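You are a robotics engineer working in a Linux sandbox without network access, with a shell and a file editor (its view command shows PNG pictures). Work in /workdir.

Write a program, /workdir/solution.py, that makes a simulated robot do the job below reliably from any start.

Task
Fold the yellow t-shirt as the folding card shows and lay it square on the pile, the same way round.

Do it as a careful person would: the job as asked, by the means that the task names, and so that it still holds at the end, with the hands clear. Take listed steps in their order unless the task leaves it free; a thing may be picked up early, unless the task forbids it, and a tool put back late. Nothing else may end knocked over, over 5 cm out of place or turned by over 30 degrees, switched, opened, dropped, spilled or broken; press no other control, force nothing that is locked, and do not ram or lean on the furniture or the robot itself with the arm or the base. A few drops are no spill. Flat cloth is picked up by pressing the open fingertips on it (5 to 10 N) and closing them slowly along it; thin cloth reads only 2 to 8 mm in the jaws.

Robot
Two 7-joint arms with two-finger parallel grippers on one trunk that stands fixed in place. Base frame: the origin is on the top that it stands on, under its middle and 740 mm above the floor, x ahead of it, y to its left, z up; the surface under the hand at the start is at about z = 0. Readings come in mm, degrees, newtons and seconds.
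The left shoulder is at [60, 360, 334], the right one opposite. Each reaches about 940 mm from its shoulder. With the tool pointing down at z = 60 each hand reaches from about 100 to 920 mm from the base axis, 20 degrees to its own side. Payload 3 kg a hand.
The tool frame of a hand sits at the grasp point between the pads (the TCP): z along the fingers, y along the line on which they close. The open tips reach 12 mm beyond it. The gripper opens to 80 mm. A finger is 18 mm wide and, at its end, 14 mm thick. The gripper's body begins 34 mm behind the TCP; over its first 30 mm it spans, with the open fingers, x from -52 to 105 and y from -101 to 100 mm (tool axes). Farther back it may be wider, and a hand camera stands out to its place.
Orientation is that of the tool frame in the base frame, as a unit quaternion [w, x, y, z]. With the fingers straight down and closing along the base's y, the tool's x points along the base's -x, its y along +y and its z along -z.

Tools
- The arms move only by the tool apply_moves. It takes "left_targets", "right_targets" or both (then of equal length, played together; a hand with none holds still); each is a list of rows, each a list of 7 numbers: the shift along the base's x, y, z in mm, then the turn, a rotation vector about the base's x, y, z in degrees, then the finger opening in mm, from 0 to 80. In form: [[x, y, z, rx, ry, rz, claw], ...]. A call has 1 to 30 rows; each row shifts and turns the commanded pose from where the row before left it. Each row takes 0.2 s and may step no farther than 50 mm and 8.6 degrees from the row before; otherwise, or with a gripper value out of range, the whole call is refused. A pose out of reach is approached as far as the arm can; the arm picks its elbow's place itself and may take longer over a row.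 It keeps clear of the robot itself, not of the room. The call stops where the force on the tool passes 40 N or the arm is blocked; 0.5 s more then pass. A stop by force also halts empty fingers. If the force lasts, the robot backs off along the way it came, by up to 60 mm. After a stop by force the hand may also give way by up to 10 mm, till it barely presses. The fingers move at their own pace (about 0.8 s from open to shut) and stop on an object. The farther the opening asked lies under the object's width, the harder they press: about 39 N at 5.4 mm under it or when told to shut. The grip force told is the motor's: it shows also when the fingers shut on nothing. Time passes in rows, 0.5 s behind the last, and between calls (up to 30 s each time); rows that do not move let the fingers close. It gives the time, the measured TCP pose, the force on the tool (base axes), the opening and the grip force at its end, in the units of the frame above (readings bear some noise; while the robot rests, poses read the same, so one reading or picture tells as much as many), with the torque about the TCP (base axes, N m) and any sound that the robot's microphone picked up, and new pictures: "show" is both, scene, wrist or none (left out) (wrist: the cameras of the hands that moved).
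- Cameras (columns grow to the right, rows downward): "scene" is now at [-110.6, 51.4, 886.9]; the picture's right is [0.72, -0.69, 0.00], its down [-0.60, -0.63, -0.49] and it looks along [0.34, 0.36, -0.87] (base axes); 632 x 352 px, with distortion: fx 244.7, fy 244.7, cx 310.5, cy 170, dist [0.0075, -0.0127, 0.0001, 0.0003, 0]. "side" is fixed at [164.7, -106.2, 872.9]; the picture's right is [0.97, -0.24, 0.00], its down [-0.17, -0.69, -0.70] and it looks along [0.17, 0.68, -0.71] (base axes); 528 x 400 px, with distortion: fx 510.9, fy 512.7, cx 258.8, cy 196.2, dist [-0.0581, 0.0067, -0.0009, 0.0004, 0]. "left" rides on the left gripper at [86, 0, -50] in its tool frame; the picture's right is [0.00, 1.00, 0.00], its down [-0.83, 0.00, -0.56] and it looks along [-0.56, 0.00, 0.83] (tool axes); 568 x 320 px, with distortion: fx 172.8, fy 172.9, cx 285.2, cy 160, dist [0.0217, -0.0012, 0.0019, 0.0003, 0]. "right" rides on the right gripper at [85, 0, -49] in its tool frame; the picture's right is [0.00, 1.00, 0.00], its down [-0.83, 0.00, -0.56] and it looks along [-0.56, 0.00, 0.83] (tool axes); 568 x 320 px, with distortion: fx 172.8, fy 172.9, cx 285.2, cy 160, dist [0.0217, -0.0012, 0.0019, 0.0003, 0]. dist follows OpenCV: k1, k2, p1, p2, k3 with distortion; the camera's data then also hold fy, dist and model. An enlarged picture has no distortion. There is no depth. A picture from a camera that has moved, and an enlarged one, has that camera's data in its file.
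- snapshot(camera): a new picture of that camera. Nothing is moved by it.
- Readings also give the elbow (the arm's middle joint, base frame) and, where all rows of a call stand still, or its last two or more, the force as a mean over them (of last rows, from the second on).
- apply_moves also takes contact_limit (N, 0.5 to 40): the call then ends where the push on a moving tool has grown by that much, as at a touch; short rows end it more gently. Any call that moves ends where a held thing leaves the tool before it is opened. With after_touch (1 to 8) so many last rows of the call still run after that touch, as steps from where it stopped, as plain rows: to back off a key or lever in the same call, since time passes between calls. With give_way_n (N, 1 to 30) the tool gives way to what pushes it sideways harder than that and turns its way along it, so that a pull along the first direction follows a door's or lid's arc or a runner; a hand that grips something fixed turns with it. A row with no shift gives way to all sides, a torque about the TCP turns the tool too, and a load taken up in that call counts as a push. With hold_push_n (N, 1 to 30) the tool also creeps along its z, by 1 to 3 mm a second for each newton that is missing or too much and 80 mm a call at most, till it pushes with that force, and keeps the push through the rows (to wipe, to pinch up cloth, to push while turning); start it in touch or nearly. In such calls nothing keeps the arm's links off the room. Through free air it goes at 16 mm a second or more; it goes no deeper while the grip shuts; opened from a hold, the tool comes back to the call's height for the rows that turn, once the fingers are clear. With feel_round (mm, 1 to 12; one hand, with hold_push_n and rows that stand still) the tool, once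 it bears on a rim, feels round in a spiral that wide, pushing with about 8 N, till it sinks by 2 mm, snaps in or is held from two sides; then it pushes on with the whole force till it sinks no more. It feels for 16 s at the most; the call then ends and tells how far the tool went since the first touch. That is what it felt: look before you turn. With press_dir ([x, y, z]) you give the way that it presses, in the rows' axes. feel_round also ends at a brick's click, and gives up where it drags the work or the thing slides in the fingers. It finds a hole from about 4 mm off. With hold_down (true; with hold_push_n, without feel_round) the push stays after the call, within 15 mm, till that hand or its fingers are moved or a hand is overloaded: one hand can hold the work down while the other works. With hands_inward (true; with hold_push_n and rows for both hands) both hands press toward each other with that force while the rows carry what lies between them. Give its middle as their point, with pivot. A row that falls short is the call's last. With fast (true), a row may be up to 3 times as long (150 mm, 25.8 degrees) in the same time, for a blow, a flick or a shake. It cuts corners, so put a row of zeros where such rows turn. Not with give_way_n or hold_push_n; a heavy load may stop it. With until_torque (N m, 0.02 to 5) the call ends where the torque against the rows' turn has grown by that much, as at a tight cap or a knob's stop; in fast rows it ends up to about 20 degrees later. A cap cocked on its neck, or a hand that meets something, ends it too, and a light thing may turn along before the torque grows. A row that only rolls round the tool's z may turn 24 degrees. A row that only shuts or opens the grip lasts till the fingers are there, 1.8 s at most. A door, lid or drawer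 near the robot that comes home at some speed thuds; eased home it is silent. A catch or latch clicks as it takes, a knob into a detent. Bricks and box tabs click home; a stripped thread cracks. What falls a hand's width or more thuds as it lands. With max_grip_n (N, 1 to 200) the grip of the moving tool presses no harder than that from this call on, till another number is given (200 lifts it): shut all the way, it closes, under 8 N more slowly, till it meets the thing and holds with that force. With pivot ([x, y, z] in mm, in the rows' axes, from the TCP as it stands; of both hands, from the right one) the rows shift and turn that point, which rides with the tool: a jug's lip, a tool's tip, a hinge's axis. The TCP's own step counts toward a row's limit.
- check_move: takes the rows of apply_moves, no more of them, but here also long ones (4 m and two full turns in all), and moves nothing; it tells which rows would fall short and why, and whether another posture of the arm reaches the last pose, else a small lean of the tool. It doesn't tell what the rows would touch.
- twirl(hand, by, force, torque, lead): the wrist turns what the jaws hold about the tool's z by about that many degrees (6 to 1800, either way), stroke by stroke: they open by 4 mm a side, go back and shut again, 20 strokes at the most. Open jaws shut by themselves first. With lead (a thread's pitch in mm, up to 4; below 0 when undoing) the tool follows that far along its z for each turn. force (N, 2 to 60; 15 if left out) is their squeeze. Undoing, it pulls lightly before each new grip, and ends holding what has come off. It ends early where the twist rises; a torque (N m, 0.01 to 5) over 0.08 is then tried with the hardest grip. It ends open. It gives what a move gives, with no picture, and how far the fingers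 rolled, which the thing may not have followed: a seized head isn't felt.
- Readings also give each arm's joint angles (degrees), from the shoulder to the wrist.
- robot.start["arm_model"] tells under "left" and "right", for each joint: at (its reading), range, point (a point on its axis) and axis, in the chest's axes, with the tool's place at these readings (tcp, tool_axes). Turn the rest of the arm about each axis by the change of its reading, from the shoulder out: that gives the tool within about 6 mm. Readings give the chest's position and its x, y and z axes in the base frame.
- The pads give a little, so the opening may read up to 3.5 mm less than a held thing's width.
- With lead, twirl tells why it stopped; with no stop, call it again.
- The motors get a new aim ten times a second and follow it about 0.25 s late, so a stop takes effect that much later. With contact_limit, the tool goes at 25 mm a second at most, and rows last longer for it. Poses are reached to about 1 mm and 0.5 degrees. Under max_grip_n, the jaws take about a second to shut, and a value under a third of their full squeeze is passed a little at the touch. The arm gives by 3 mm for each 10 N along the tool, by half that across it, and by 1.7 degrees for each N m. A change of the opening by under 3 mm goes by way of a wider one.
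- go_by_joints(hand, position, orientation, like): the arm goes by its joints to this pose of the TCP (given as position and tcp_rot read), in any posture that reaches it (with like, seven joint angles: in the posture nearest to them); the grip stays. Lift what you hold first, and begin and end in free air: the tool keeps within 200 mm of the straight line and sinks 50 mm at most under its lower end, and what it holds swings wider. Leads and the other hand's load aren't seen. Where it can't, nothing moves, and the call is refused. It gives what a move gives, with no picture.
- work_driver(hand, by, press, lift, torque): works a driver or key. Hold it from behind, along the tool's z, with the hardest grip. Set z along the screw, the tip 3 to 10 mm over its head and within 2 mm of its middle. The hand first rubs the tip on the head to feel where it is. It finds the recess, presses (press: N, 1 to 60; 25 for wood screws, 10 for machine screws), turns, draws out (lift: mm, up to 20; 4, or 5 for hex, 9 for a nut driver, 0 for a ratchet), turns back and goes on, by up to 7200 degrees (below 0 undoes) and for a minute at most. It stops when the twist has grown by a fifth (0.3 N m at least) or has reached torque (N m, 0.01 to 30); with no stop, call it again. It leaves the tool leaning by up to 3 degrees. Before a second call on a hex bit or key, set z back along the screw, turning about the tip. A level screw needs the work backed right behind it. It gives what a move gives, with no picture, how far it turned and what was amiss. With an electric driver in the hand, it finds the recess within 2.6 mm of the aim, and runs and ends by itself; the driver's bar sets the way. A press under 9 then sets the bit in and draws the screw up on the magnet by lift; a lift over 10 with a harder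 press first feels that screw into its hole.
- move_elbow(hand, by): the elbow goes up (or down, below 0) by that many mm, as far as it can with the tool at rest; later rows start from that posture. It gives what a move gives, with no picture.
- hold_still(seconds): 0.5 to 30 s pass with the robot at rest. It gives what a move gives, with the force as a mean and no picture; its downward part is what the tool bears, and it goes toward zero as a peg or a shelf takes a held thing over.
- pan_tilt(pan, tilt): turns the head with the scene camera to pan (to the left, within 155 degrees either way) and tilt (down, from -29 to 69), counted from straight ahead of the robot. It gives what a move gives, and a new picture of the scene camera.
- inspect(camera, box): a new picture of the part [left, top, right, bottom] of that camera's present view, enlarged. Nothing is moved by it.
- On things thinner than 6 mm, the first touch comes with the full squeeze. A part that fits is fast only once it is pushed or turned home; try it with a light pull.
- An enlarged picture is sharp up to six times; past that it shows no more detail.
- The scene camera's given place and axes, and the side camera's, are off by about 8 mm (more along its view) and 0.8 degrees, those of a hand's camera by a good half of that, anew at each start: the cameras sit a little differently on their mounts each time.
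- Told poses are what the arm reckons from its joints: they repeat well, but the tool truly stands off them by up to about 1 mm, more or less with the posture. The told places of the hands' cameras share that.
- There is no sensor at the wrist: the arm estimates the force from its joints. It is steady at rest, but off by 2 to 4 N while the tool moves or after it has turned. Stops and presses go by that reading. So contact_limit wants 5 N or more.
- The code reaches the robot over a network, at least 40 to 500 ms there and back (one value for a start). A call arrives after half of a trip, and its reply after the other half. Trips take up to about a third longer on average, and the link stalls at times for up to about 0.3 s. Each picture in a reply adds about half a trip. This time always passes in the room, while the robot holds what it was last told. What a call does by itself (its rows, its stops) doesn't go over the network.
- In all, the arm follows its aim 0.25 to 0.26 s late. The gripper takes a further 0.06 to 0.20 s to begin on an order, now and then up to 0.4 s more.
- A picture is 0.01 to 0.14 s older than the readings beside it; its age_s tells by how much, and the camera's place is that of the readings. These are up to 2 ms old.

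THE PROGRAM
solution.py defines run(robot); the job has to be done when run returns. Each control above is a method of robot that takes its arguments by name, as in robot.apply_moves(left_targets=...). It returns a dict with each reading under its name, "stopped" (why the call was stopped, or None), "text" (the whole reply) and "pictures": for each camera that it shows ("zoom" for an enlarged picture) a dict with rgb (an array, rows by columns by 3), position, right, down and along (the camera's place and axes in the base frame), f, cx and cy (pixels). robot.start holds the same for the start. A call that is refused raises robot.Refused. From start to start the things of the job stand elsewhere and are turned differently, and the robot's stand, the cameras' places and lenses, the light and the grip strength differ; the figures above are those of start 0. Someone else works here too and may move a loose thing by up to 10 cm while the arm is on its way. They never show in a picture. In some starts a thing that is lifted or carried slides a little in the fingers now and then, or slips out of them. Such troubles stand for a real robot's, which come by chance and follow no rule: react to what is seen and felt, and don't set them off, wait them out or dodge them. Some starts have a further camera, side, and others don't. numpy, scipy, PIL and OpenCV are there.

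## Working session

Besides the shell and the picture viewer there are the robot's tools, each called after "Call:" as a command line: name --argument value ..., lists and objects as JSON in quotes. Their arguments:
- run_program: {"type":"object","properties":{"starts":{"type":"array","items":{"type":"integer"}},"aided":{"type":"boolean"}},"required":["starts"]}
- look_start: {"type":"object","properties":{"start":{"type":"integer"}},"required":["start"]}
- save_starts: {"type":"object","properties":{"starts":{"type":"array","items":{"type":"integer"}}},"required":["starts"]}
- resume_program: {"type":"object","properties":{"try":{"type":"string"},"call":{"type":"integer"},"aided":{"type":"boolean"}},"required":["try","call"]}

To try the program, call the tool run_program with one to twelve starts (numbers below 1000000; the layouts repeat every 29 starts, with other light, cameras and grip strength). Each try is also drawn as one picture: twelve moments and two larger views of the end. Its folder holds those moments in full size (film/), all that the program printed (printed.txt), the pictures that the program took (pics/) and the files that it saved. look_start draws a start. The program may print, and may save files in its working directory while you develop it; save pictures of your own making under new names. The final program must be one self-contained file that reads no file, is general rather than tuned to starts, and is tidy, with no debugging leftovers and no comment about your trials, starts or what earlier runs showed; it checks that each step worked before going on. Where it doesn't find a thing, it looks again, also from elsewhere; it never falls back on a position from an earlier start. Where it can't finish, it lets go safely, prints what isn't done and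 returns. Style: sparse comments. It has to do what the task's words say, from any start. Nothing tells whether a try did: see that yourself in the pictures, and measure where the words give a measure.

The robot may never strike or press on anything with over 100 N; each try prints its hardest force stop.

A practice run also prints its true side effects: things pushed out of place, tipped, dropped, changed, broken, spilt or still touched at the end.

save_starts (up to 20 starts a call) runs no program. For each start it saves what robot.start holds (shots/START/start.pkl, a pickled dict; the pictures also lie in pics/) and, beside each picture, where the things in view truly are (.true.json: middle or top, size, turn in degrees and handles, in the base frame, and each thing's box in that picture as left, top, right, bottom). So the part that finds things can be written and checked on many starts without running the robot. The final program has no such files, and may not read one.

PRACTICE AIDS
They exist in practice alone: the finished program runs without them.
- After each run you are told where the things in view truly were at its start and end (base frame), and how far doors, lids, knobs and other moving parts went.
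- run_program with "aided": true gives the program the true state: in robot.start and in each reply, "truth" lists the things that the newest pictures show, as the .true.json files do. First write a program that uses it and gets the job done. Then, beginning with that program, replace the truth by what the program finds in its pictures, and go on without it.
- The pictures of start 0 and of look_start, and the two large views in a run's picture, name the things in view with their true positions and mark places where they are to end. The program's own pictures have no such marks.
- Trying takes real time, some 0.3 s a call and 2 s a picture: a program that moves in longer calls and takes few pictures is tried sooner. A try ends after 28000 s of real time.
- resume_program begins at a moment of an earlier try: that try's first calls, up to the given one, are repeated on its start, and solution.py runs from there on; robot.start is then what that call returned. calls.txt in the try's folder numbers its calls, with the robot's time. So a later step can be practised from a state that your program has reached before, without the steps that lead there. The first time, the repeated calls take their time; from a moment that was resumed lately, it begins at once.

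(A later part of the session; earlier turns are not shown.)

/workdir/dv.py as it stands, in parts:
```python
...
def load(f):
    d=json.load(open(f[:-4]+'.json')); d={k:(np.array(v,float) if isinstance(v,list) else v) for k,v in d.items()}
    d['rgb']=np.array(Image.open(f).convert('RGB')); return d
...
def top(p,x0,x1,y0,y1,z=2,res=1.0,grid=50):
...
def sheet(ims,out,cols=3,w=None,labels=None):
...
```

```bash
cd /workdir; cat > vz.py <<'E'
import sys
from dv import *
def runs(run):
    return sorted(glob.glob(f'runs/{run}_start*'),key=lambda d:int(d.split('start')[1]))
def views(d):
    out=[]
    for f in sorted(glob.glob(d+'/pics/*zoom.png')):
        p=load(f)
        if p['along'][2]<-0.97 and p['position'][2]>300: out.append(p)
    return out
if __name__=='__main__':
    ims=[];lab=[]
    for d in runs(sys.argv[1]):
        v=views(d)
        for k in map(int,sys.argv[2].split(',')):
            ims.append(top(v[k],170,690,-270,270,res=2.1,grid=0) if k<len(v) else np.zeros((9,9,3),np.uint8)); lab.append(d.split('start')[1])
    sheet(ims,'pics/s.png',int(sys.argv[3]) if len(sys.argv)>3 else 6,labels=lab)
E
r=$(ls runs | tail -1 | cut -c1-3); for s in 12 41 70 99 128 157 186 215 244 273 302 331; do echo "== $s"; grep -v -E '^(flipped|folded) [0-9]' runs/${r}_start$s/log.txt | cut -c1-150; done; python3 vz.py $r 0,1
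```

```text
== 12
{'gv': 200, 'slack': 8, 'keep': 1, 'deep': 26, 'style': 0, 'rel': 0, 'sl': 'tip'}
shut 0 1.6 [(4.0, 15.2, 14.5), (3.0, 44.5, 15.2)] None
  again 2.5 [(4.0, 15.3), (3.0, 43.9)]
shut 0 1.5 [(3.2, 43.7, 15.7), (2.5, 15.7, 14.9)] None
  again 2.5 [(3.2, 43.9), (2.5, 15.7)]
== 41
{'gv': 200, 'slack': 16, 'keep': 1, 'deep': 20, 'style': 1, 'rel': 1, 'sl': 'tip'}
shut 1 1.2 [(3.5, 31.2, 14.8), (2.9, 30.7, 14.6)] None
shut 1 1.3 [(2.6, 12.6, 15.1), (2.2, 31.1, 15.4)] None
  again 2.3 [(2.6, 12.5), (2.2, 31.3)]
== 70
{'gv': 200, 'slack': 30, 'keep': 1, 'deep': 26, 'style': 2, 'rel': 2, 'sl': 'tip'}
shut 2 1.8 [(3.4, 29.9, 14.8), (3.6, 29.3, 14.3)] None
shut 2 1.8 [(3.5, 30.4, 16.1), (3.4, 6.0, 14.5)] None
  again 3.0 [(3.5, 30.0), (3.4, 6.0)]
== 99
{'gv': 200, 'slack': 8, 'keep': 0, 'deep': 20, 'style': 3, 'rel': 0, 'sl': 'top'}
shut 3 1.2 [(2.0, 32.2, 14.3), (3.2, 31.8, 15.8)] None
shut 3 1.8 [(4.1, 12.2, 15.5), (2.3, 31.9, 14.7)] None
  again 2.8 [(4.1, 12.1), (2.3, 32.0)]
== 128
{'gv': 200, 'slack': 16, 'keep': 0, 'deep': 26, 'style': 4, 'rel': 1, 'sl': 'top'}
shut 4 1.8 [(3.4, 30.2, 14.7), (4.4, 10.5, 15.2)] None
  again 3.1 [(3.4, 30.4), (4.4, 10.1)]
shut 4 1.9 [(2.7, 10.9, 14.8), (3.0, 11.7, 14.9)] None
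  again 3.1 [(2.7, 11.5), (3.0, 12.0)]
== 157
{'gv': 200, 'slack': 30, 'keep': 0, 'deep': 20, 'style': 0, 'rel': 2, 'sl': 'top'}
shut 0 1.6 [(2.9, 8.4, 14.9), (3.1, 4.9, 14.1)] None
  again 2.6 [(2.9, 8.2), (3.1, 5.0)]
shut 0 1.6 [(2.6, 8.6, 15.3), (2.9, 6.2, 14.1)] None
  again 2.5 [(2.6, 8.5), (2.9, 6.4)]
== 186
{'gv': 175, 'slack': 0, 'keep': 1, 'deep': 26, 'style': 1, 'rel': 0, 'sl': 'tip'}
shut 1 1.2 [(1.9, 41.0, 14.4), (0.0, 29.0, 14.9)] None
PARK: t=22.7 wall=133 p=[285.9, 181.4, 175.8] F=[-1.2, 0.8, -2.9] gap=35.8 g=0.0 stop=stopped in row 6 (left hand): the arm was blocked (forearm on so
near: t=29.4 wall=140 p=[415.0, 257.1, 371.7] F=[-0.7, 0.3, 1.5] gap=29.8 g=0.1 stop=stopped in row 3 (left hand): the arm was blocked (forearm on som
near: t=29.4 wall=140 p=[315.3, -146.8, 186.4] F=[-2.8, 4.3, 4.4] gap=30.1 g=0.2 stop=stopped in row 3 (left hand): the arm was blocked (forearm on so
shut 1 1.3 [(0.0, 32.0, 365.1), (0.0, 31.2, 184.0)] None
PARK: t=47.9 wall=158 p=[412.9, 301.7, 67.0] F=[-0.5, 0.0, 0.0] gap=35.8 g=0.1 stop=stopped in row 1 (left hand): the arm was blocked (forearm on some
== 215
{'gv': 175, 'slack': 10, 'keep': 0, 'deep': 20, 'style': 2, 'rel': 1, 'sl': 'tip'}
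shut 2 1.6 [(2.5, 7.0, 14.7), (0.0, 25.9, 17.5)] None
  again 2.6 [(2.5, 6.6), (0.0, 25.5)]
near: t=31.1 wall=144 p=[355.7, 231.2, 290.7] F=[-1.3, -0.9, -0.9] gap=29.9 g=0.0 stop=stopped in row 12 (left hand): the arm was blocked (arm near th
near: t=31.1 wall=144 p=[519.7, 154.2, 210.0] F=[0.1, -0.5, 0.8] gap=29.9 g=0.2 stop=stopped in row 12 (left hand): the arm was blocked (arm near the 
shut 2 1.6 [(0.0, 26.3, 282.5), (0.0, 26.6, 205.3)] None
== 244
{'gv': 175, 'slack': 20, 'keep': 0, 'deep': 26, 'style': 3, 'rel': 2, 'sl': 'tip'}
shut 3 1.2 [(3.6, 33.2, 14.9), (2.1, 32.9, 14.3)] None
shut 3 1.9 [(2.6, 7.6, 16.7), (2.6, 33.5, 14.6)] None
  again 2.9 [(2.6, 7.4), (2.6, 33.2)]
== 273
{'gv': 150, 'slack': 0, 'keep': 0, 'deep': 20, 'style': 4, 'rel': 0, 'sl': 'top'}
shut 4 1.8 [(0.8, 1.3, 15.3), (0.8, 0.3, 14.3)] None
  again 2.9 [(0.8, 0.2), (0.8, 0.1)]
shut 4 1.4 [(21.6, 0.0, 13.0), (9.4, 0.1, 15.9)] stopped in row 2 (left hand): the force on the tool passed its limit at 40 N (the readings are from a
  again 2.8 [(0.0, 23.4), (0.0, 20.6)]
== 302
{'gv': 150, 'slack': 10, 'keep': 0, 'deep': 26, 'style': 0, 'rel': 1, 'sl': 'top'}
shut 0 1.8 [(3.1, 7.3, 14.3), (4.2, 20.4, 14.8)] None
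  again 3.0 [(3.1, 7.0), (4.2, 20.8)]
shut 0 1.9 [(4.4, 21.0, 17.5), (3.3, 7.9, 15.6)] None
  again 3.1 [(4.4, 20.7), (3.3, 6.4)]
== 331
{'gv': 200, 'slack': 50, 'keep': 0, 'deep': 20, 'style': 1, 'rel': 2, 'sl': 'top'}
shut 1 1.8 [(2.7, 20.8, 14.8), (2.4, 21.3, 14.3)] None
  again 3.0 [(2.7, 20.9), (2.4, 20.8)]
shut 1 1.4 [(2.4, 21.0, 14.5), (2.7, 20.8, 14.6)] None
  again 2.6 [(2.4, 21.2), (2.7, 21.3)]
```

View /workdir/pics/s.png

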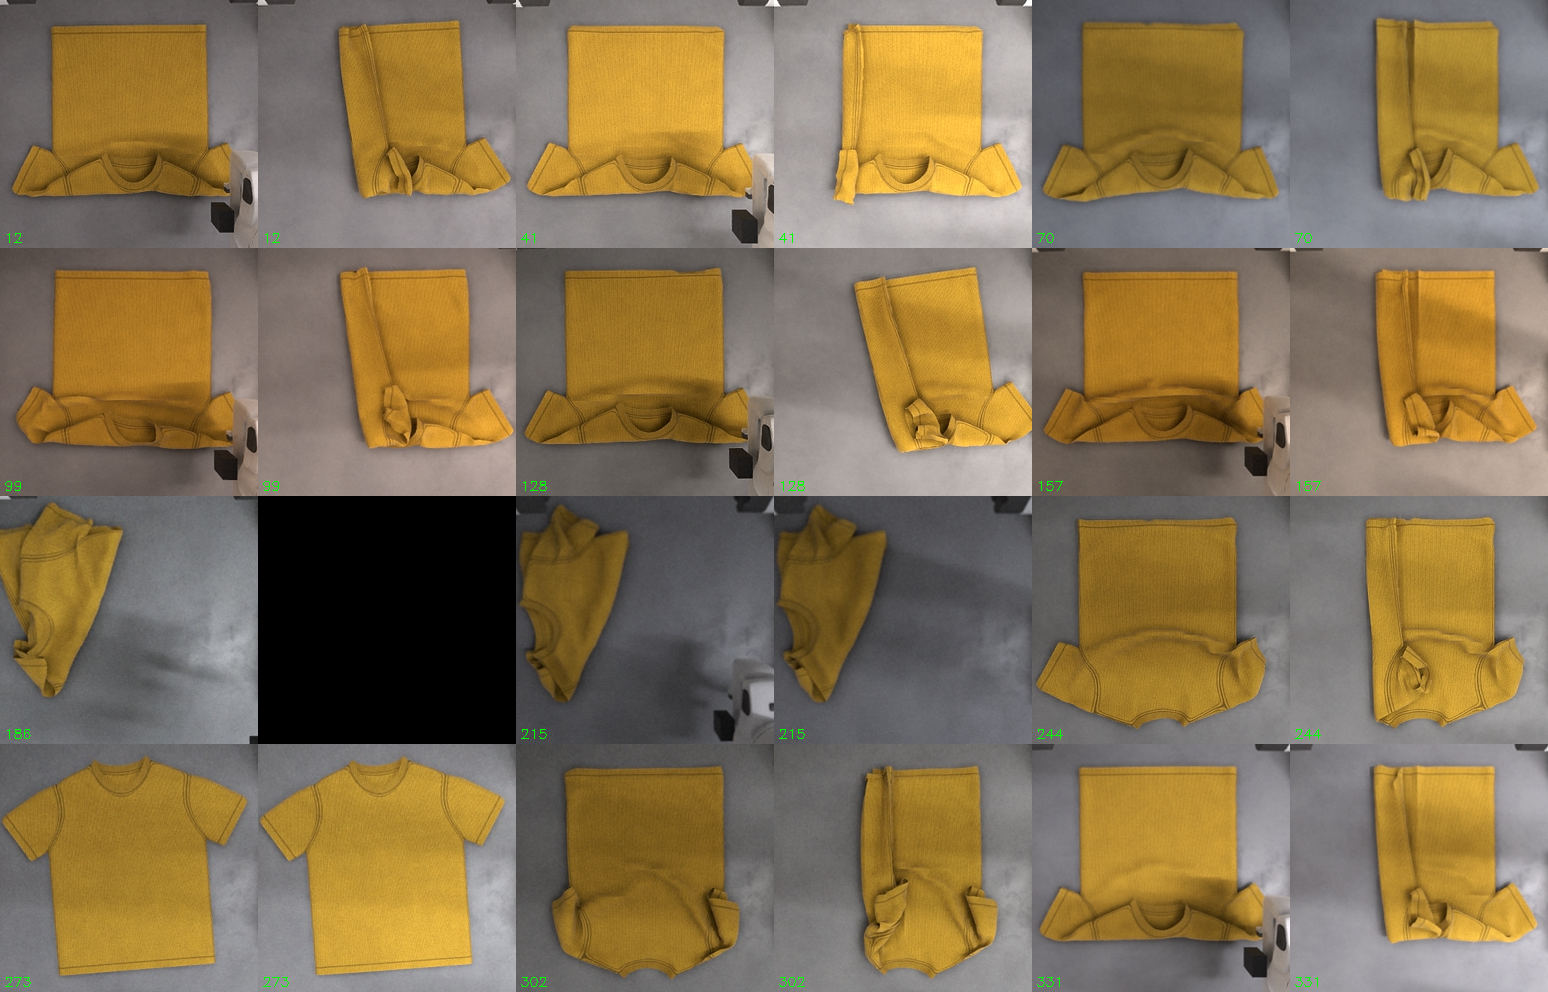

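```bash
cd /workdir; ls; cat lib0.py; cat lib1.py; cat e6.py
```

```text
dv.py
e1.py
e2.py
e3.py
e4.py
e5.py
e6.py
ids.py
lib0.py
lib1.py
mkids.py
pics
runs
sh.py
shots
solution.py
st.py
start0
summ.py
vz.py
import time
import numpy as np
from scipy.spatial.transform import Rotation as Rot

DOWN = np.diag([-1.0, 1.0, -1.0])

def note(*a):
    with open('log.txt', 'a') as f:
        print(*a, file=f)

def rv(v):
    return Rot.from_rotvec(np.asarray(v, float), degrees=True).as_matrix()

def down(yaw=0.0, lean=(0, 0, 0)):
    return rv(lean) @ rv([0, 0, yaw]) @ DOWN

class Bot:
    def __init__(self, robot):
        self.r = robot
        self.s = robot.start
        self.gap = {h: (80.0 if self.s[h + '_finger_gap'] > 70 else 0.0 if self.s[h+'_grasp_force']>5 else self.s[h + '_finger_gap']) for h in ('left', 'right')}
        self.t0 = time.time()

    def pose(self, h):
        w, x, y, z = self.s[h + '_tcp_rot']
        return np.array(self.s[h + '_position'], float), Rot.from_quat([x, y, z, w]).as_matrix()

    def log(self, tag, h):
        s = self.s
        note(f"{tag}: t={s['clock']} wall={time.time()-self.t0:.0f} p={s[h+'_position']} F={s[h+'_contact_force']} gap={s[h+'_finger_gap']} g={s[h+'_grasp_force']} stop={str(s['stopped'])[:90]}")

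    def play(self, rows, **kw):
        n = max(len(v) for v in rows.values())
        for i in range(0, n, 30):
            self.s = self.r.apply_moves(**{h + '_targets': v[i:i + 30] for h, v in rows.items()}, **kw)
            if self.s['stopped']:
                break
        return self.s

    def path(self, h, pts, step=45.0, turn=8.0, gap=None, **kw):
        p, R = self.pose(h)
        if gap is not None:
            self.gap[h] = gap
        rows = []
        for q, Q in pts:
            q = np.asarray(q, float)
            Q = R if Q is None else Q
            w = Rot.from_matrix(Q @ R.T).as_rotvec(degrees=True)
            n = int(max(1, np.ceil(np.linalg.norm(q - p) / step), np.ceil(np.linalg.norm(w) / turn)))
            rows += [[*map(float, (q - p) / n), *map(float, w / n), self.gap[h]]] * n
            p, R = q, Q
        return self.play({h: rows}, **kw)

    def go(self, h, q, Q=None, **kw):
        return self.path(h, [(q, Q)], **kw)

    def grip(self, h, gaps, **kw):
        self.gap[h] = gaps[-1]
        return self.play({h: [[0, 0, 0, 0, 0, 0, float(g)] for g in gaps]}, **kw)

    def look(self, cam, P, half=100):
        p = self.s['pictures'].get(cam) if cam in ('left', 'right') else self.r.start['pictures'].get(cam)
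        if p is None:
            p = self.r.snapshot(camera=cam)['pictures'][cam]
        q = np.asarray(P, float) - p['position']
        z = q @ p['along']
        u, v = p['cx'] + p['f'] * (q @ p['right']) / z, p['cy'] + p['f'] * (q @ p['down']) / z
        H, W = p['rgb'].shape[:2]
        a = half * p['f'] / z
        box = [max(0, u - a * 1.3), max(0, v - a), min(W, u + a * 1.3), min(H, v + a)]
        r = self.r.inspect(camera=cam, box=[int(b) for b in box])
        for t in r.get('truth', []) or []:
            if 'yellow' in t['name']:
                note('   truth', {k: v for k, v in t.items() if k not in ('name', 'box')})
        return r

    def both(self, segs, step=30.0, turn=8.0, **kw):
        """segs: list of {hand: (p, R or None)}"""
        hands = list(segs[0])
        cur = {h: self.pose(h) for h in hands}
        rows = {h: [] for h in hands}
        for seg in segs:
            d = {}
            for h in hands:
                p, R = cur[h]
                q, Q = seg[h]
                q = np.asarray(q, float)
                Q = R if Q is None else Q
                d[h] = (q - p, Rot.from_matrix(Q @ R.T).as_rotvec(degrees=True))
                cur[h] = (q, Q)
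            n = int(max(1, *[np.ceil(np.linalg.norm(v[0]) / step) for v in d.values()], *[np.ceil(np.linalg.norm(v[1]) / turn) for v in d.values()]))
            for h in hands:
                rows[h] += [[*map(float, d[h][0] / n), *map(float, d[h][1] / n), float(self.gap[h])]] * n
        return self.play(rows, **kw)

    def grips(self, hands, gaps, **kw):
        for h in hands:
            self.gap[h] = gaps[-1]
        return self.play({h: [[0, 0, 0, 0, 0, 0, float(g)] for g in gaps] for h in hands}, **kw)

def un(v):
    v = np.asarray(v, float); return v / np.linalg.norm(v)
def P3(p, z):
    return np.array([p[0], p[1], z], float)
def yaw_for(n, near):
    y = np.degrees(np.arctan2(n[1], n[0])) - 90
    return y + 180 * np.round((near - y) / 180)
H = ('left', 'right'); S = {'left': 1, 'right': -1}
PARK = {'left': [380, 420, 380], 'right': [380, -360, 380]}

def truth(b, name='yellow'):
    for t in b.s.get('truth', []):
        if name in t['name']:
            return t


def park(b, lift=130):
    p = {h: b.pose(h)[0] for h in H}
    b.both([{h: (P3(p[h], max(p[h][2], lift)), None) for h in H}, {h: (P3(p[h] * .5 + np.array(PARK[h]) * .5, 330), None) for h in H}, {h: (PARK[h], down(0)) for h in H}], step=45)
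    if b.s['stopped']: b.log('PARK', 'left')

def view(b, tag, y=0, x=500):
    park(b)
    b.go('left', [x, y, 400], down(0, [0, 25, 0]), gap=80, show='wrist')
    t = truth(b); note(tag, b.s['clock'], {k: t[k] for k in ('own_corners', 'neck', 'top_z', 'lies_open')})
    b.r.inspect(camera='left', box=[150, 15, 420, 240])
    b.go('left', PARK['left'], down(0))
    return t

def jaw(b, hs):
    for h in hs:
        b.r.inspect(camera=h, box=[205, 165, 365, 275])

def pinch(b, G, gap=30, out=4, style=0):
    C = {h: np.array(e[:2]) + np.array(n) * (out - gap / 2) for h, (e, n, y) in G.items()}
    for h in G: b.gap[h] = gap
    b.both([{h: (P3(C[h], 260), down(G[h][2])) for h in G}, {h: (P3(C[h], 60), None) for h in G}, {h: (P3(C[h], 19), None) for h in G}], step=45)
    if b.s['stopped']: [b.log('near', h) for h in G]
    b.grips(list(G), [gap] * 3, hold_push_n=7)
    t0 = b.s['clock']
    k = 1 if style in (1, 3) else 3
    rows = {h: [[*(-np.array(G[h][1]) * gap / 2 / k), 0, 0, 0, 0, gap * (1 - (i + 1) / k)] for i in range(k)] + [[0] * 7] * 2 for h in G}
    for h in G: b.gap[h] = 0
    kw = dict(hold_push_n=7) if style < 2 else {}
    if style == 4: kw = dict(hold_push_n=7, max_grip_n=40)
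    b.play(rows, **kw)
    note('shut', style, round(b.s['clock'] - t0, 1), [(b.s[h + '_finger_gap'], b.s[h + '_grasp_force'], b.s[h + '_position'][2]) for h in G], b.s['stopped'])
    if min(b.s[h + '_grasp_force'] for h in G) < 25:
        b.grips(list(G), [0, 0], max_grip_n=60)
        note('  again', round(b.s['clock'] - t0, 1), [(b.s[h + '_finger_gap'], b.s[h + '_grasp_force']) for h in G])
    return {h: b.pose(h)[0][:2] for h in G}

def mirror(p, o, n):
    return p - 2 * ((p - o) @ n) * n

def flip(b, c, lane=0):
    O = np.array([205., -16]); a = np.radians(4.1)
    U = np.array([np.cos(a), np.sin(a)]); V = np.array([-np.sin(a), np.cos(a)])
    v = c['gv']; ut = np.interp(v, [66, 140, 252], [440, 411, 346])
    G = {}
    for h in H:
        n = U * np.cos(np.radians(30)) + S[h] * V * np.sin(np.radians(30))
        G[h] = (O + ut * U + S[h] * v * V, n, yaw_for(n, -60 * S[h]))
    A = pinch(b, G, out=30 - c['deep'], style=c['style'])
    half = np.linalg.norm(A['left'] - A['right']) / 2
    R2 = {h: down(-90 * S[h]) for h in H}
    s = c['slack']; d = ut - 376
    P = lambda x, z, sl, RR=None: {h: ([x, lane + S[h] * (half - sl / 2), z], RR[h] if RR else None) for h in H}
    b.both([{h: (P3(A[h] - S[h] * V * s / 2, 45), None) for h in H}, P(560, 100, s), P(580, 250, s, R2), P(650, 410 + d, s), P(680, 410 + d, s)], step=30)
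    b.both([P(675, 375 + d, s), P(560, 280, s), P(420, 150, s), P(340, 70, s), P(305 - d, 45, s * c['keep']), P(290 - d, 28, s * c['keep'])], step=25)
    if b.s['stopped']: [b.log('laid', h) for h in H]
    b.grips(H, [36, 36])
    return view(b, 'flipped')

def fold(b, A, B, c, zend=24, k=0.95, rel=36):
    segs = []
    for s in (0.12, 0.3, 0.45, 0.55, 0.7, 0.88, 1.0):
        segs.append({h: (P3(A[h] + (B[h] - A[h]) * s, zend + k * np.linalg.norm(B[h] - A[h]) * min(s, 1 - s)), None) for h in A})
    D = {h: un(B[h] - A[h]) for h in A}
    if c['rel'] == 2:
        for i, f in ((4, .5), (5, 1), (6, 1)):
            for h in A:
                segs[i][h] = (segs[i][h][0] + [0, 0, 3], rv(np.array([-D[h][1], D[h][0], 0]) * 18 * f) @ b.pose(h)[1])
    b.both(segs, step=25)
    if b.s['stopped']: [b.log('folded', h) for h in A]
    jaw(b, A)
    b.grips(list(A), [rel, rel])
    jaw(b, A)
    if c['rel'] == 1:
        b.both([{h: (P3(B[h] + D[h] * 45, zend), None) for h in A}], step=15)
    elif c['rel'] == 2:
        b.both([{h: (P3(B[h] + D[h] * 15, zend + 25), None) for h in A}], step=15)

ST = [12, 41, 70, 99, 128, 157, 186, 215, 244, 273, 302, 331]
def run(robot):
    b = Bot(robot)
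    i = ST.index(start_id(robot))
    gv, slack, keep = [(200, 8, 1), (200, 16, 1), (200, 30, 1), (200, 8, 0), (200, 16, 0), (200, 30, 0), (175, 0, 1), (175, 10, 0), (175, 20, 0), (150, 0, 0), (150, 10, 0), (200, 50, 0)][i]
    c = dict(gv=gv, slack=slack, keep=keep, deep=[26, 20][i % 2], style=i % 5, rel=i % 3, sl=['tip', 'top'][i // 3 % 2])
    note(c)
    t = flip(b, c)
    side = 'left'
    oc = np.array(t['own_corners'])[:, :2]; neck = np.array(t['neck'][:2])
    O = (oc[0] + oc[1]) / 2; U = un(neck - O)
    hem, tip = (oc[0], oc[3])
    V = np.array([U[1], -U[0]]) * S[side]
    near, far = 'left', 'right'
    cuff = un(-88 * U - 48 * V); nc = un(-48 * U + 88 * V)
    if c['sl'] == 'top':
        n = un(112 * U + 65 * V); e = tip + 25 * un(65 * U - 112 * V); yw = yaw_for(n, -90)
    else:
        n = nc; e = tip + cuff * 22; yw = yaw_for(n, 0)
    G = {near: (e, n, yw), far: (hem + 18 * U, V, yaw_for(V, 0))}
    A = pinch(b, G, out=30 - c['deep'], style=c['style'])
    jaw(b, A)
    fold(b, A, {h: mirror(A[h], O + 92 * V, V) for h in A}, c)
    view(b, 'folded')
```

```bash
cd /workdir; cat dv.py vz.py sh.py ids.py | cut -c1-220; cat e4.py; ls runs | tail -30
```

```text
import json, glob, numpy as np, cv2
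from PIL import Image
def load(f):
    d=json.load(open(f[:-4]+'.json')); d={k:(np.array(v,float) if isinstance(v,list) else v) for k,v in d.items()}
    d['rgb']=np.array(Image.open(f).convert('RGB')); return d
def project(p,P):
    q=np.asarray(P,float)-p['position']
    z=q@p['along']; z=np.where(z>1,z,np.nan); x=q@p['right']/z; y=q@p['down']/z
    if 'dist' in p:
        k1,k2,p1,p2,k3=p['dist']; r2=x*x+y*y; r2=np.where(r2<5,r2,np.nan); s=1+k1*r2+k2*r2**2+k3*r2**3
        x,y=x*s+2*p1*x*y+p2*(r2+2*x*x), y*s+p1*(r2+2*y*y)+2*p2*x*y
    return np.stack([p['cx']+p['f']*x,p['cy']+p.get('fy',p['f'])*y],-1)
def top(p,x0,x1,y0,y1,z=2,res=1.0,grid=50):
    xs=np.arange(x1,x0,-res); ys=np.arange(y1,y0,-res)
    X,Y=np.meshgrid(xs,ys,indexing='ij')
    uv=np.nan_to_num(project(p,np.stack([X,Y,np.full_like(X,z)],-1)),nan=-10).astype(np.float32)
    im=cv2.remap(p['rgb'],uv[...,0],uv[...,1],cv2.INTER_CUBIC)
    if grid:
        for x in range(int(np.ceil(x0/grid))*grid,int(x1),grid):
            for y in range(int(np.ceil(y0/grid))*grid,int(y1),grid):
                cv2.circle(im,(int((y1-y)/res),int((x1-x)/res)),1,(0,255,255),-1)
            if x%100==0: cv2.putText(im,str(x),(0,int((x1-x)/res)+4),0,0.35,(255,255,255))
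        for y in range(int(np.ceil(y0/100))*100,int(y1),100): cv2.putText(im,str(y),(int((y1-y)/res)-10,10),0,0.35,(255,255,255))
    return im
def sheet(ims,out,cols=3,w=None,labels=None):
    if w: ims=[cv2.resize(i,(w,int(i.shape[0]*w/i.shape[1])),interpolation=cv2.INTER_AREA) for i in ims]
    H=max(i.shape[0] for i in ims); W=max(i.shape[1] for i in ims); rows=-(-len(ims)//cols)
    S=np.zeros((H*rows,W*min(cols,len(ims)),3),np.uint8)
    for k,i in enumerate(ims):
        i=np.ascontiguousarray(i).copy()
        if labels: cv2.putText(i,str(labels[k]),(4,i.shape[0]-6),0,0.45,(0,255,0),1)
        S[k//cols*H:k//cols*H+i.shape[0],k%cols*W:k%cols*W+i.shape[1]]=i
    Image.fromarray(S).save(out)
import sys
from dv import *
def runs(run):
    return sorted(glob.glob(f'runs/{run}_start*'),key=lambda d:int(d.split('start')[1]))
def views(d):
    out=[]
    for f in sorted(glob.glob(d+'/pics/*zoom.png')):
        p=load(f)
        if p['along'][2]<-0.97 and p['position'][2]>300: out.append(p)
    return out
if __name__=='__main__':
    ims=[];lab=[]
    for d in runs(sys.argv[1]):
        v=views(d)
        for k in map(int,sys.argv[2].split(',')):
            ims.append(top(v[k],170,690,-270,270,res=2.1,grid=0) if k<len(v) else np.zeros((9,9,3),np.uint8)); lab.append(d.split('start')[1])
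    sheet(ims,'pics/s.png',int(sys.argv[3]) if len(sys.argv)>3 else 6,labels=lab)
import sys,glob
from dv import *
d=sys.argv[1]; pat=sys.argv[2] if len(sys.argv)>2 else ''
if not d.startswith('runs'): d=sorted(glob.glob(f'runs/{d}*'))[-1]
cols=int(sys.argv[3]) if len(sys.argv)>3 else 3
w=int(sys.argv[4]) if len(sys.argv)>4 else 480
import re
fs=[f for f in sorted(glob.glob(d+'/pics/*.png')) if '/000_' not in f and re.search(pat,f.split('/')[-1])]
sheet([np.array(Image.open(f).convert('RGB')) for f in fs],'pics/s.png',cols,w,[f.split('/')[-1][:-4] for f in fs])
print(len(fs))

IDS = {"[[322.4, 437.9, 331.8], [235.7, 438.0, 382.1], [470.8, 63.8, 339.9]]": 0, "[[403.5, 523.0, 299.3], [315.9, 522.9, 349.0], [493.9, 117.7, 333.2]]": 1, "[[527.2, 263.6, 288.0], [441.4, 263.5, 338.4], [481.7, -270.2
def start_id(robot):
    s = robot.start
    return IDS.get(str([s["left_position"], s["pictures"]["left"]["position"].tolist(), s["pictures"]["right"]["position"].tolist()]), -1)

def un(v):
    v = np.asarray(v, float); return v / np.linalg.norm(v)
def P3(p, z):
    return np.array([p[0], p[1], z], float)
def yaw_for(n, near):
    y = np.degrees(np.arctan2(n[1], n[0])) - 90
    return y + 180 * np.round((near - y) / 180)
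H = ('left', 'right'); S = {'left': 1, 'right': -1}
PARK = {'left': [380, 420, 380], 'right': [380, -360, 380]}

def truth(b, name='yellow'):
    for t in b.s.get('truth', []):
        if name in t['name']:
            return t

def view(b, tag, y=0, x=500):
    p = {h: b.pose(h)[0] for h in H}
    b.both([{h: (P3(p[h], max(p[h][2], 150)), None) for h in H}, {h: (PARK[h], down(0)) for h in H}], step=45)
    b.go('left', [x, y, 400], down(0, [0, 25, 0]), gap=80, show='wrist')
    t = truth(b); note(tag, {k: t[k] for k in ('own_corners', 'neck', 'top_z', 'lies_open')})
    b.log(tag, 'left')
    return t

def pinch(b, G, gap=30, out=4, slide=True):
    """G: {hand: (edge point, outward normal, yaw)}; returns the held points"""
    C = {h: np.array(e[:2]) + np.array(n) * (out - gap / 2) for h, (e, n, y) in G.items()}
    for h in G: b.gap[h] = gap
    b.both([{h: (P3(C[h], 200), down(G[h][2])) for h in G}, {h: (P3(C[h], 60), None) for h in G}, {h: (P3(C[h], 19), None) for h in G}], step=45)
    [b.log('near', h) for h in G]
    b.grips(list(G), [gap] * 3, hold_push_n=7)
    [b.log('press', h) for h in G]
    k = 3
    rows = {h: [[*(-np.array(G[h][1]) * gap / 2 / k * slide), 0, 0, 0, 0, gap * (1 - (i + 1) / k)] for i in range(k)] + [[0] * 7] for h in G}
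    for h in G: b.gap[h] = 0
    b.play(rows, hold_push_n=7, show='wrist')
    [b.log('shut', h) for h in G]
    note(b.s['text'].split('chest axes')[-1][50:])
    return {h: b.pose(h)[0][:2] for h in G}

def fold(b, A, B, zend=26, k=0.95, rel=36):
    segs = []
    for s in (0.12, 0.3, 0.45, 0.55, 0.7, 0.88, 1.0):
        segs.append({h: (P3(A[h] + (B[h] - A[h]) * s, zend + k * np.linalg.norm(B[h] - A[h]) * min(s, 1 - s)), None) for h in A})
    b.both(segs, step=25, show='wrist'); [b.log('folded', h) for h in A]
    b.grips(list(A), [rel, rel])
    b.both([{h: (P3(B[h], 120), None) for h in A}], step=30)

def mirror(p, o, n):
    return p - 2 * ((p - o) @ n) * n

VAR = {2: dict(), 5: dict(slide=False), 8: dict(sl='mid'), 10: dict(sl='top'), 11: dict(one=True), 12: dict(sl='mid', one=True),
       13: dict(gv=215), 22: dict(gv=185, sl='mid')}
def run(robot):
    b = Bot(robot)
    c = dict(gv=200, slide=True, sl='tip', one=False); c.update(VAR[start_id(robot)])
    O = np.array([205., -16]); a = np.radians(4.1)
    U = np.array([np.cos(a), np.sin(a)]); V = np.array([-np.sin(a), np.cos(a)])
    v = c['gv']; ut = np.interp(v, [66, 140, 252], [440, 411, 346])
    G = {}
    for h in H:
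        n = U * np.cos(np.radians(30)) + S[h] * V * np.sin(np.radians(30))
        G[h] = (O + ut * U + S[h] * v * V, n, yaw_for(n, -60 * S[h]))
    A = pinch(b, G, slide=c['slide'])
    half = np.linalg.norm(A['left'] - A['right']) / 2
    lane = 0
    R2 = {h: down(-90 * S[h]) for h in H}
    P = lambda x, z, RR=None: {h: ([x, lane + S[h] * half, z], RR[h] if RR else None) for h in H}
    b.both([P(580, 80), P(600, 250, R2), P(660, 410), P(690, 410)], step=30); [b.log('hang', h) for h in H]
    b.both([P(680, 375), P(560, 280), P(420, 150), P(340, 70), P(305, 50), P(290, 30)], step=25); [b.log('laid', h) for h in H]
    b.grips(H, [36, 36])
    t = view(b, 'flipped')
    for side in ('left', 'right'):
        oc = np.array(t['own_corners'])[:, :2]; neck = np.array(t['neck'][:2])
        if side == 'left':
            O = (oc[0] + oc[1]) / 2; U = un(neck - O)
        hem, tip = (oc[0], oc[3]) if side == 'left' else (oc[1], oc[2])
        V = np.array([U[1], -U[0]]) * S[side]
        near, far = side, ('right' if side == 'left' else 'left')
        cuff = un(-88 * U - 48 * V); nc = un(-48 * U + 88 * V)
        if c['sl'] == 'top' or side == 'right':
            n = un(112 * U + 65 * V); e = tip + 45 * un(65 * U - 112 * V); yw = yaw_for(n, 60 * S[side])
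        else:
            n = nc; e = tip + cuff * (22 if c['sl'] == 'tip' else 50); yw = yaw_for(n, 0)
        G = {near: (e, n, yw), far: (hem + 18 * U, V, yaw_for(V, 0))}
        for hs in ([[near], [far]] if c['one'] else [[near, far]]):
            if hs == [far]:
                t = view(b, 'half')
                hem2 = np.array(t['own_corners'])[0 if side == 'left' else 1, :2]
                A = pinch(b, {far: (hem2 + 18 * U, V, yaw_for(V, 0))}, slide=c['slide'])
                B = {far: mirror(hem + 18 * U - 26 * V, O + 92 * V, V)}
            else:
                if len(hs) == 1: b.go(far, PARK[far], down(0))
                A = pinch(b, {h: G[h] for h in hs}, slide=c['slide'])
                B = {h: mirror(A[h], O + 92 * V, V) for h in A}
            fold(b, A, B)
        t = view(b, side + ' folded')
    V = np.array([U[1], -U[0]])
    oc = np.array(t['own_corners'])[:, :2]; neck = np.array(t['neck'][:2])
    O = O + U * (((oc[0] + oc[1]) / 2 - O) @ U)
    b.go('left', PARK['left'], down(0))
    A = pinch(b, {h: (O + S[h] * 72 * V, -U, yaw_for(U, -90 * S[h])) for h in H}, slide=c['slide'])
    L = (neck - O) @ U
    fold(b, A, {h: mirror(A[h], O + U * (L / 2 + 0), U) for h in H}, zend=32)
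    t = view(b, 'hem folded')
    neck = np.array(t['neck'][:2])
    b.go('left', [420, 380, 330], down(0, [0, 25, 0]), show='wrist')
    red = truth(b, 'red'); note(red)
    A = pinch(b, {'left': (neck, U, yaw_for(U, -90))}, gap=44, slide=c['slide'])['left']
    pa = np.radians(red['yaw'] + 90); D = np.array([np.cos(pa), np.sin(pa)]); pc = np.array(red['centre'][:2])
    yp = red['yaw']; ax = np.array([-D[1], D[0], 0])
    b.path('left', [(P3(A - U * 30, 90), None), (P3(A - U * 130, 220), None), (P3(A - U * 170, 290), None)], step=25, show='both')
    b.look('side', P3(A - U * 170, 170), 200)
    Q = lambda s, z, l: (P3(pc + D * s, z), down(yp, ax * l))
    b.path('left', [Q(-40, 300, 15), Q(-115, 290, 30)], step=25); b.log('over', 'left')
    b.path('left', [Q(-110, 245, 30), Q(-30, 175, 25), Q(45, 100, 15), Q(75, 75, 10), Q(82, 68, 10)], step=20, show='both'); b.log('laid', 'left')
    b.grip('left', [44, 44])
    b.path('left', [Q(100, 160, 10), (P3(pc + [70, 0], 300), down(0, [0, 25, 0]))], gap=44, show='both')
    t = truth(b); note('end', t)
008_start13
008_start15
008_start16
008_start2
008_start22
008_start23
008_start24
008_start5
008_start8
009_start10
009_start11
009_start12
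009_start13
009_start2
009_start22
009_start5
009_start8
011_start12
012_start12
012_start128
012_start157
012_start186
012_start215
012_start244
012_start273
012_start302
012_start331
012_start41
012_start70
012_start99
```

View /workdir/start0/pics/000_side.png

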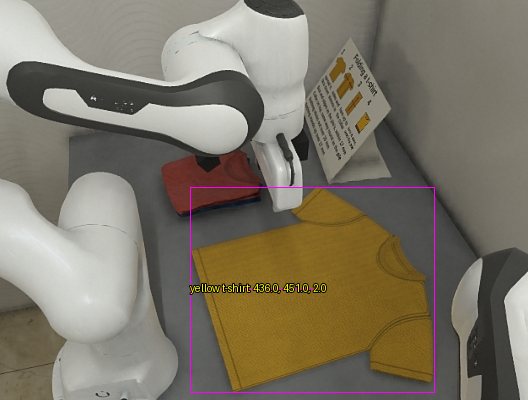

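```bash
cd /workdir; python3 vz.py 012 0,1; ls runs/012_start244 runs/012_start244/pics runs/012_start244/film; cat runs/012_start244/log.txt; cat shots/12/pics/*scene.true.json | head -c 3000
```

```text
runs/012_start244:
calls.txt
film
film.png
log.txt
pics
printed.txt
solution.py

runs/012_start244/film:
00_0s.png
01_6s.png
02_16s.png
03_16s.png
04_24s.png
05_30s.png
06_36s.png
07_44s.png
08_50s.png
09_50s.png
10_57s.png
11_57s.png

runs/012_start244/pics:
000_left.json
000_left.png
000_right.json
000_right.png
000_scene.json
000_scene.png
000_side.json
000_side.png
011_left.json
011_left.png
012_zoom.json
012_zoom.png
020_zoom.json
020_zoom.png
021_zoom.json
021_zoom.png
024_zoom.json
024_zoom.png
025_zoom.json
025_zoom.png
027_zoom.json
027_zoom.png
028_zoom.json
028_zoom.png
032_left.json
032_left.png
033_zoom.json
033_zoom.png
{'gv': 175, 'slack': 20, 'keep': 0, 'deep': 26, 'style': 3, 'rel': 2, 'sl': 'tip'}
shut 3 1.2 [(3.6, 33.2, 14.9), (2.1, 32.9, 14.3)] None
flipped 26.4 {'own_corners': [[636.0, 171.0, 2.0], [636.0, -151.0, 5.0], [329.0, -195.0, 1.0], [292.0, 245.0, 9.0]], 'neck': [230.0, -1.0, 2.0], 'top_z': 28.0, 'lies_open': 0.96}
shut 3 1.9 [(2.6, 7.6, 16.7), (2.6, 33.5, 14.6)] None
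  again 2.9 [(2.6, 7.4), (2.6, 33.2)]
folded 53.1 {'own_corners': [[637.0, 55.0, 12.0], [636.0, -151.0, 5.0], [329.0, -195.0, 1.0], [296.0, -11.0, 30.0]], 'neck': [230.0, -1.0, 2.0], 'top_z': 36.0, 'lies_open': 0.73}
{"time_s": 0.0, "things": [{"name": "yellow t-shirt", "centre": [436.0, 0.0, 2.0], "corners": [[193.0, 150.0, 2.0], [217.0, -182.0, 2.0], [568.0, -243.0, 3.0], [533.0, 260.0, 3.0]], "top_z": 8.0, "own_corners": [[193.0, 150.0, 2.0], [217.0, -182.0, 2.0], [568.0, -243.0, 3.0], [533.0, 260.0, 3.0]], "lies_open": 1.0, "neck": [639.0, 15.0, 2.0], "box": [281, 111, 493, 303]}, {"name": "folding card", "centre": [642.0, 457.0, 107.0], "size": [320.0, 163.0, 213.0], "yaw": -88.0, "tilt": 0, "foot_top_z": [0.0, 213.0], "box": [36, 176, 237, 326]}, {"name": "leaflet", "centre": [689.0, -500.0, 133.0], "size": [420.0, 193.0, 265.0], "yaw": -90.0, "tilt": 0, "foot_top_z": [0.0, 265.0], "box": [367, 12, 520, 96]}, {"name": "small wire guard", "centre": [350.0, -410.0, 77.0], "size": [187.0, 187.0, 30.0], "yaw": -90.0, "tilt": 0, "foot_top_z": [62.0, 92.0], "box": [488, 83, 561, 163]}, {"name": "folded red t-shirt", "centre": [342.0, 416.0, 31.0], "size": [189.0, 229.0, 21.0], "yaw": -102.0, "tilt": 0, "foot_top_z": [21.0, 42.0], "box": [191, 297, 268, 353]}, {"name": "black thumb nut", "centre": [436.0, -496.0, 70.0], "size": [21.0, 21.0, 12.0], "yaw": -90.0, "tilt": 0, "foot_top_z": [64.0, 76.0], "box": [517, 75, 528, 85]}, {"name": "spinner nut", "centre": [350.0, -410.0, 61.0], "size": [23.0, 23.0, 16.0], "yaw": -90.0, "tilt": 0, "foot_top_z": [53.0, 69.0], "box": [518, 120, 529, 128]}, {"name": "folded blue t-shirt", "centre": [351.0, 415.0, 10.0], "size": [189.0, 229.0, 21.0], "yaw": -105.0, "tilt": 0, "foot_top_z": [-2.0, 22.0], "box": [191, 300, 236, 352]}, {"name":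 "cracked propeller", "centre": [350.0, -410.0, 40.0], "size": [150.0, 150.0, 26.0], "yaw": -70.0, "tilt": 0, "foot_top_z": [27.0, 53.0], "box": [491, 102, 552, 152]}, {"name": "exhaust fan", "centre": [350.0, -410.0, 37.0], "size": [210.0, 210.0, 73.0], "yaw": -90.0, "tilt": 0, "foot_top_z": [0.0, 73.0], "box": [464, 75, 584, 181]}, {"name": "black thumb nut", "centre": [264.0, -324.0, 70.0], "size": [21.0, 21.0, 12.0], "yaw": -90.0, "tilt": 0, "foot_top_z": [64.0, 76.0], "box": [524, 160, 535, 170]}]}
```

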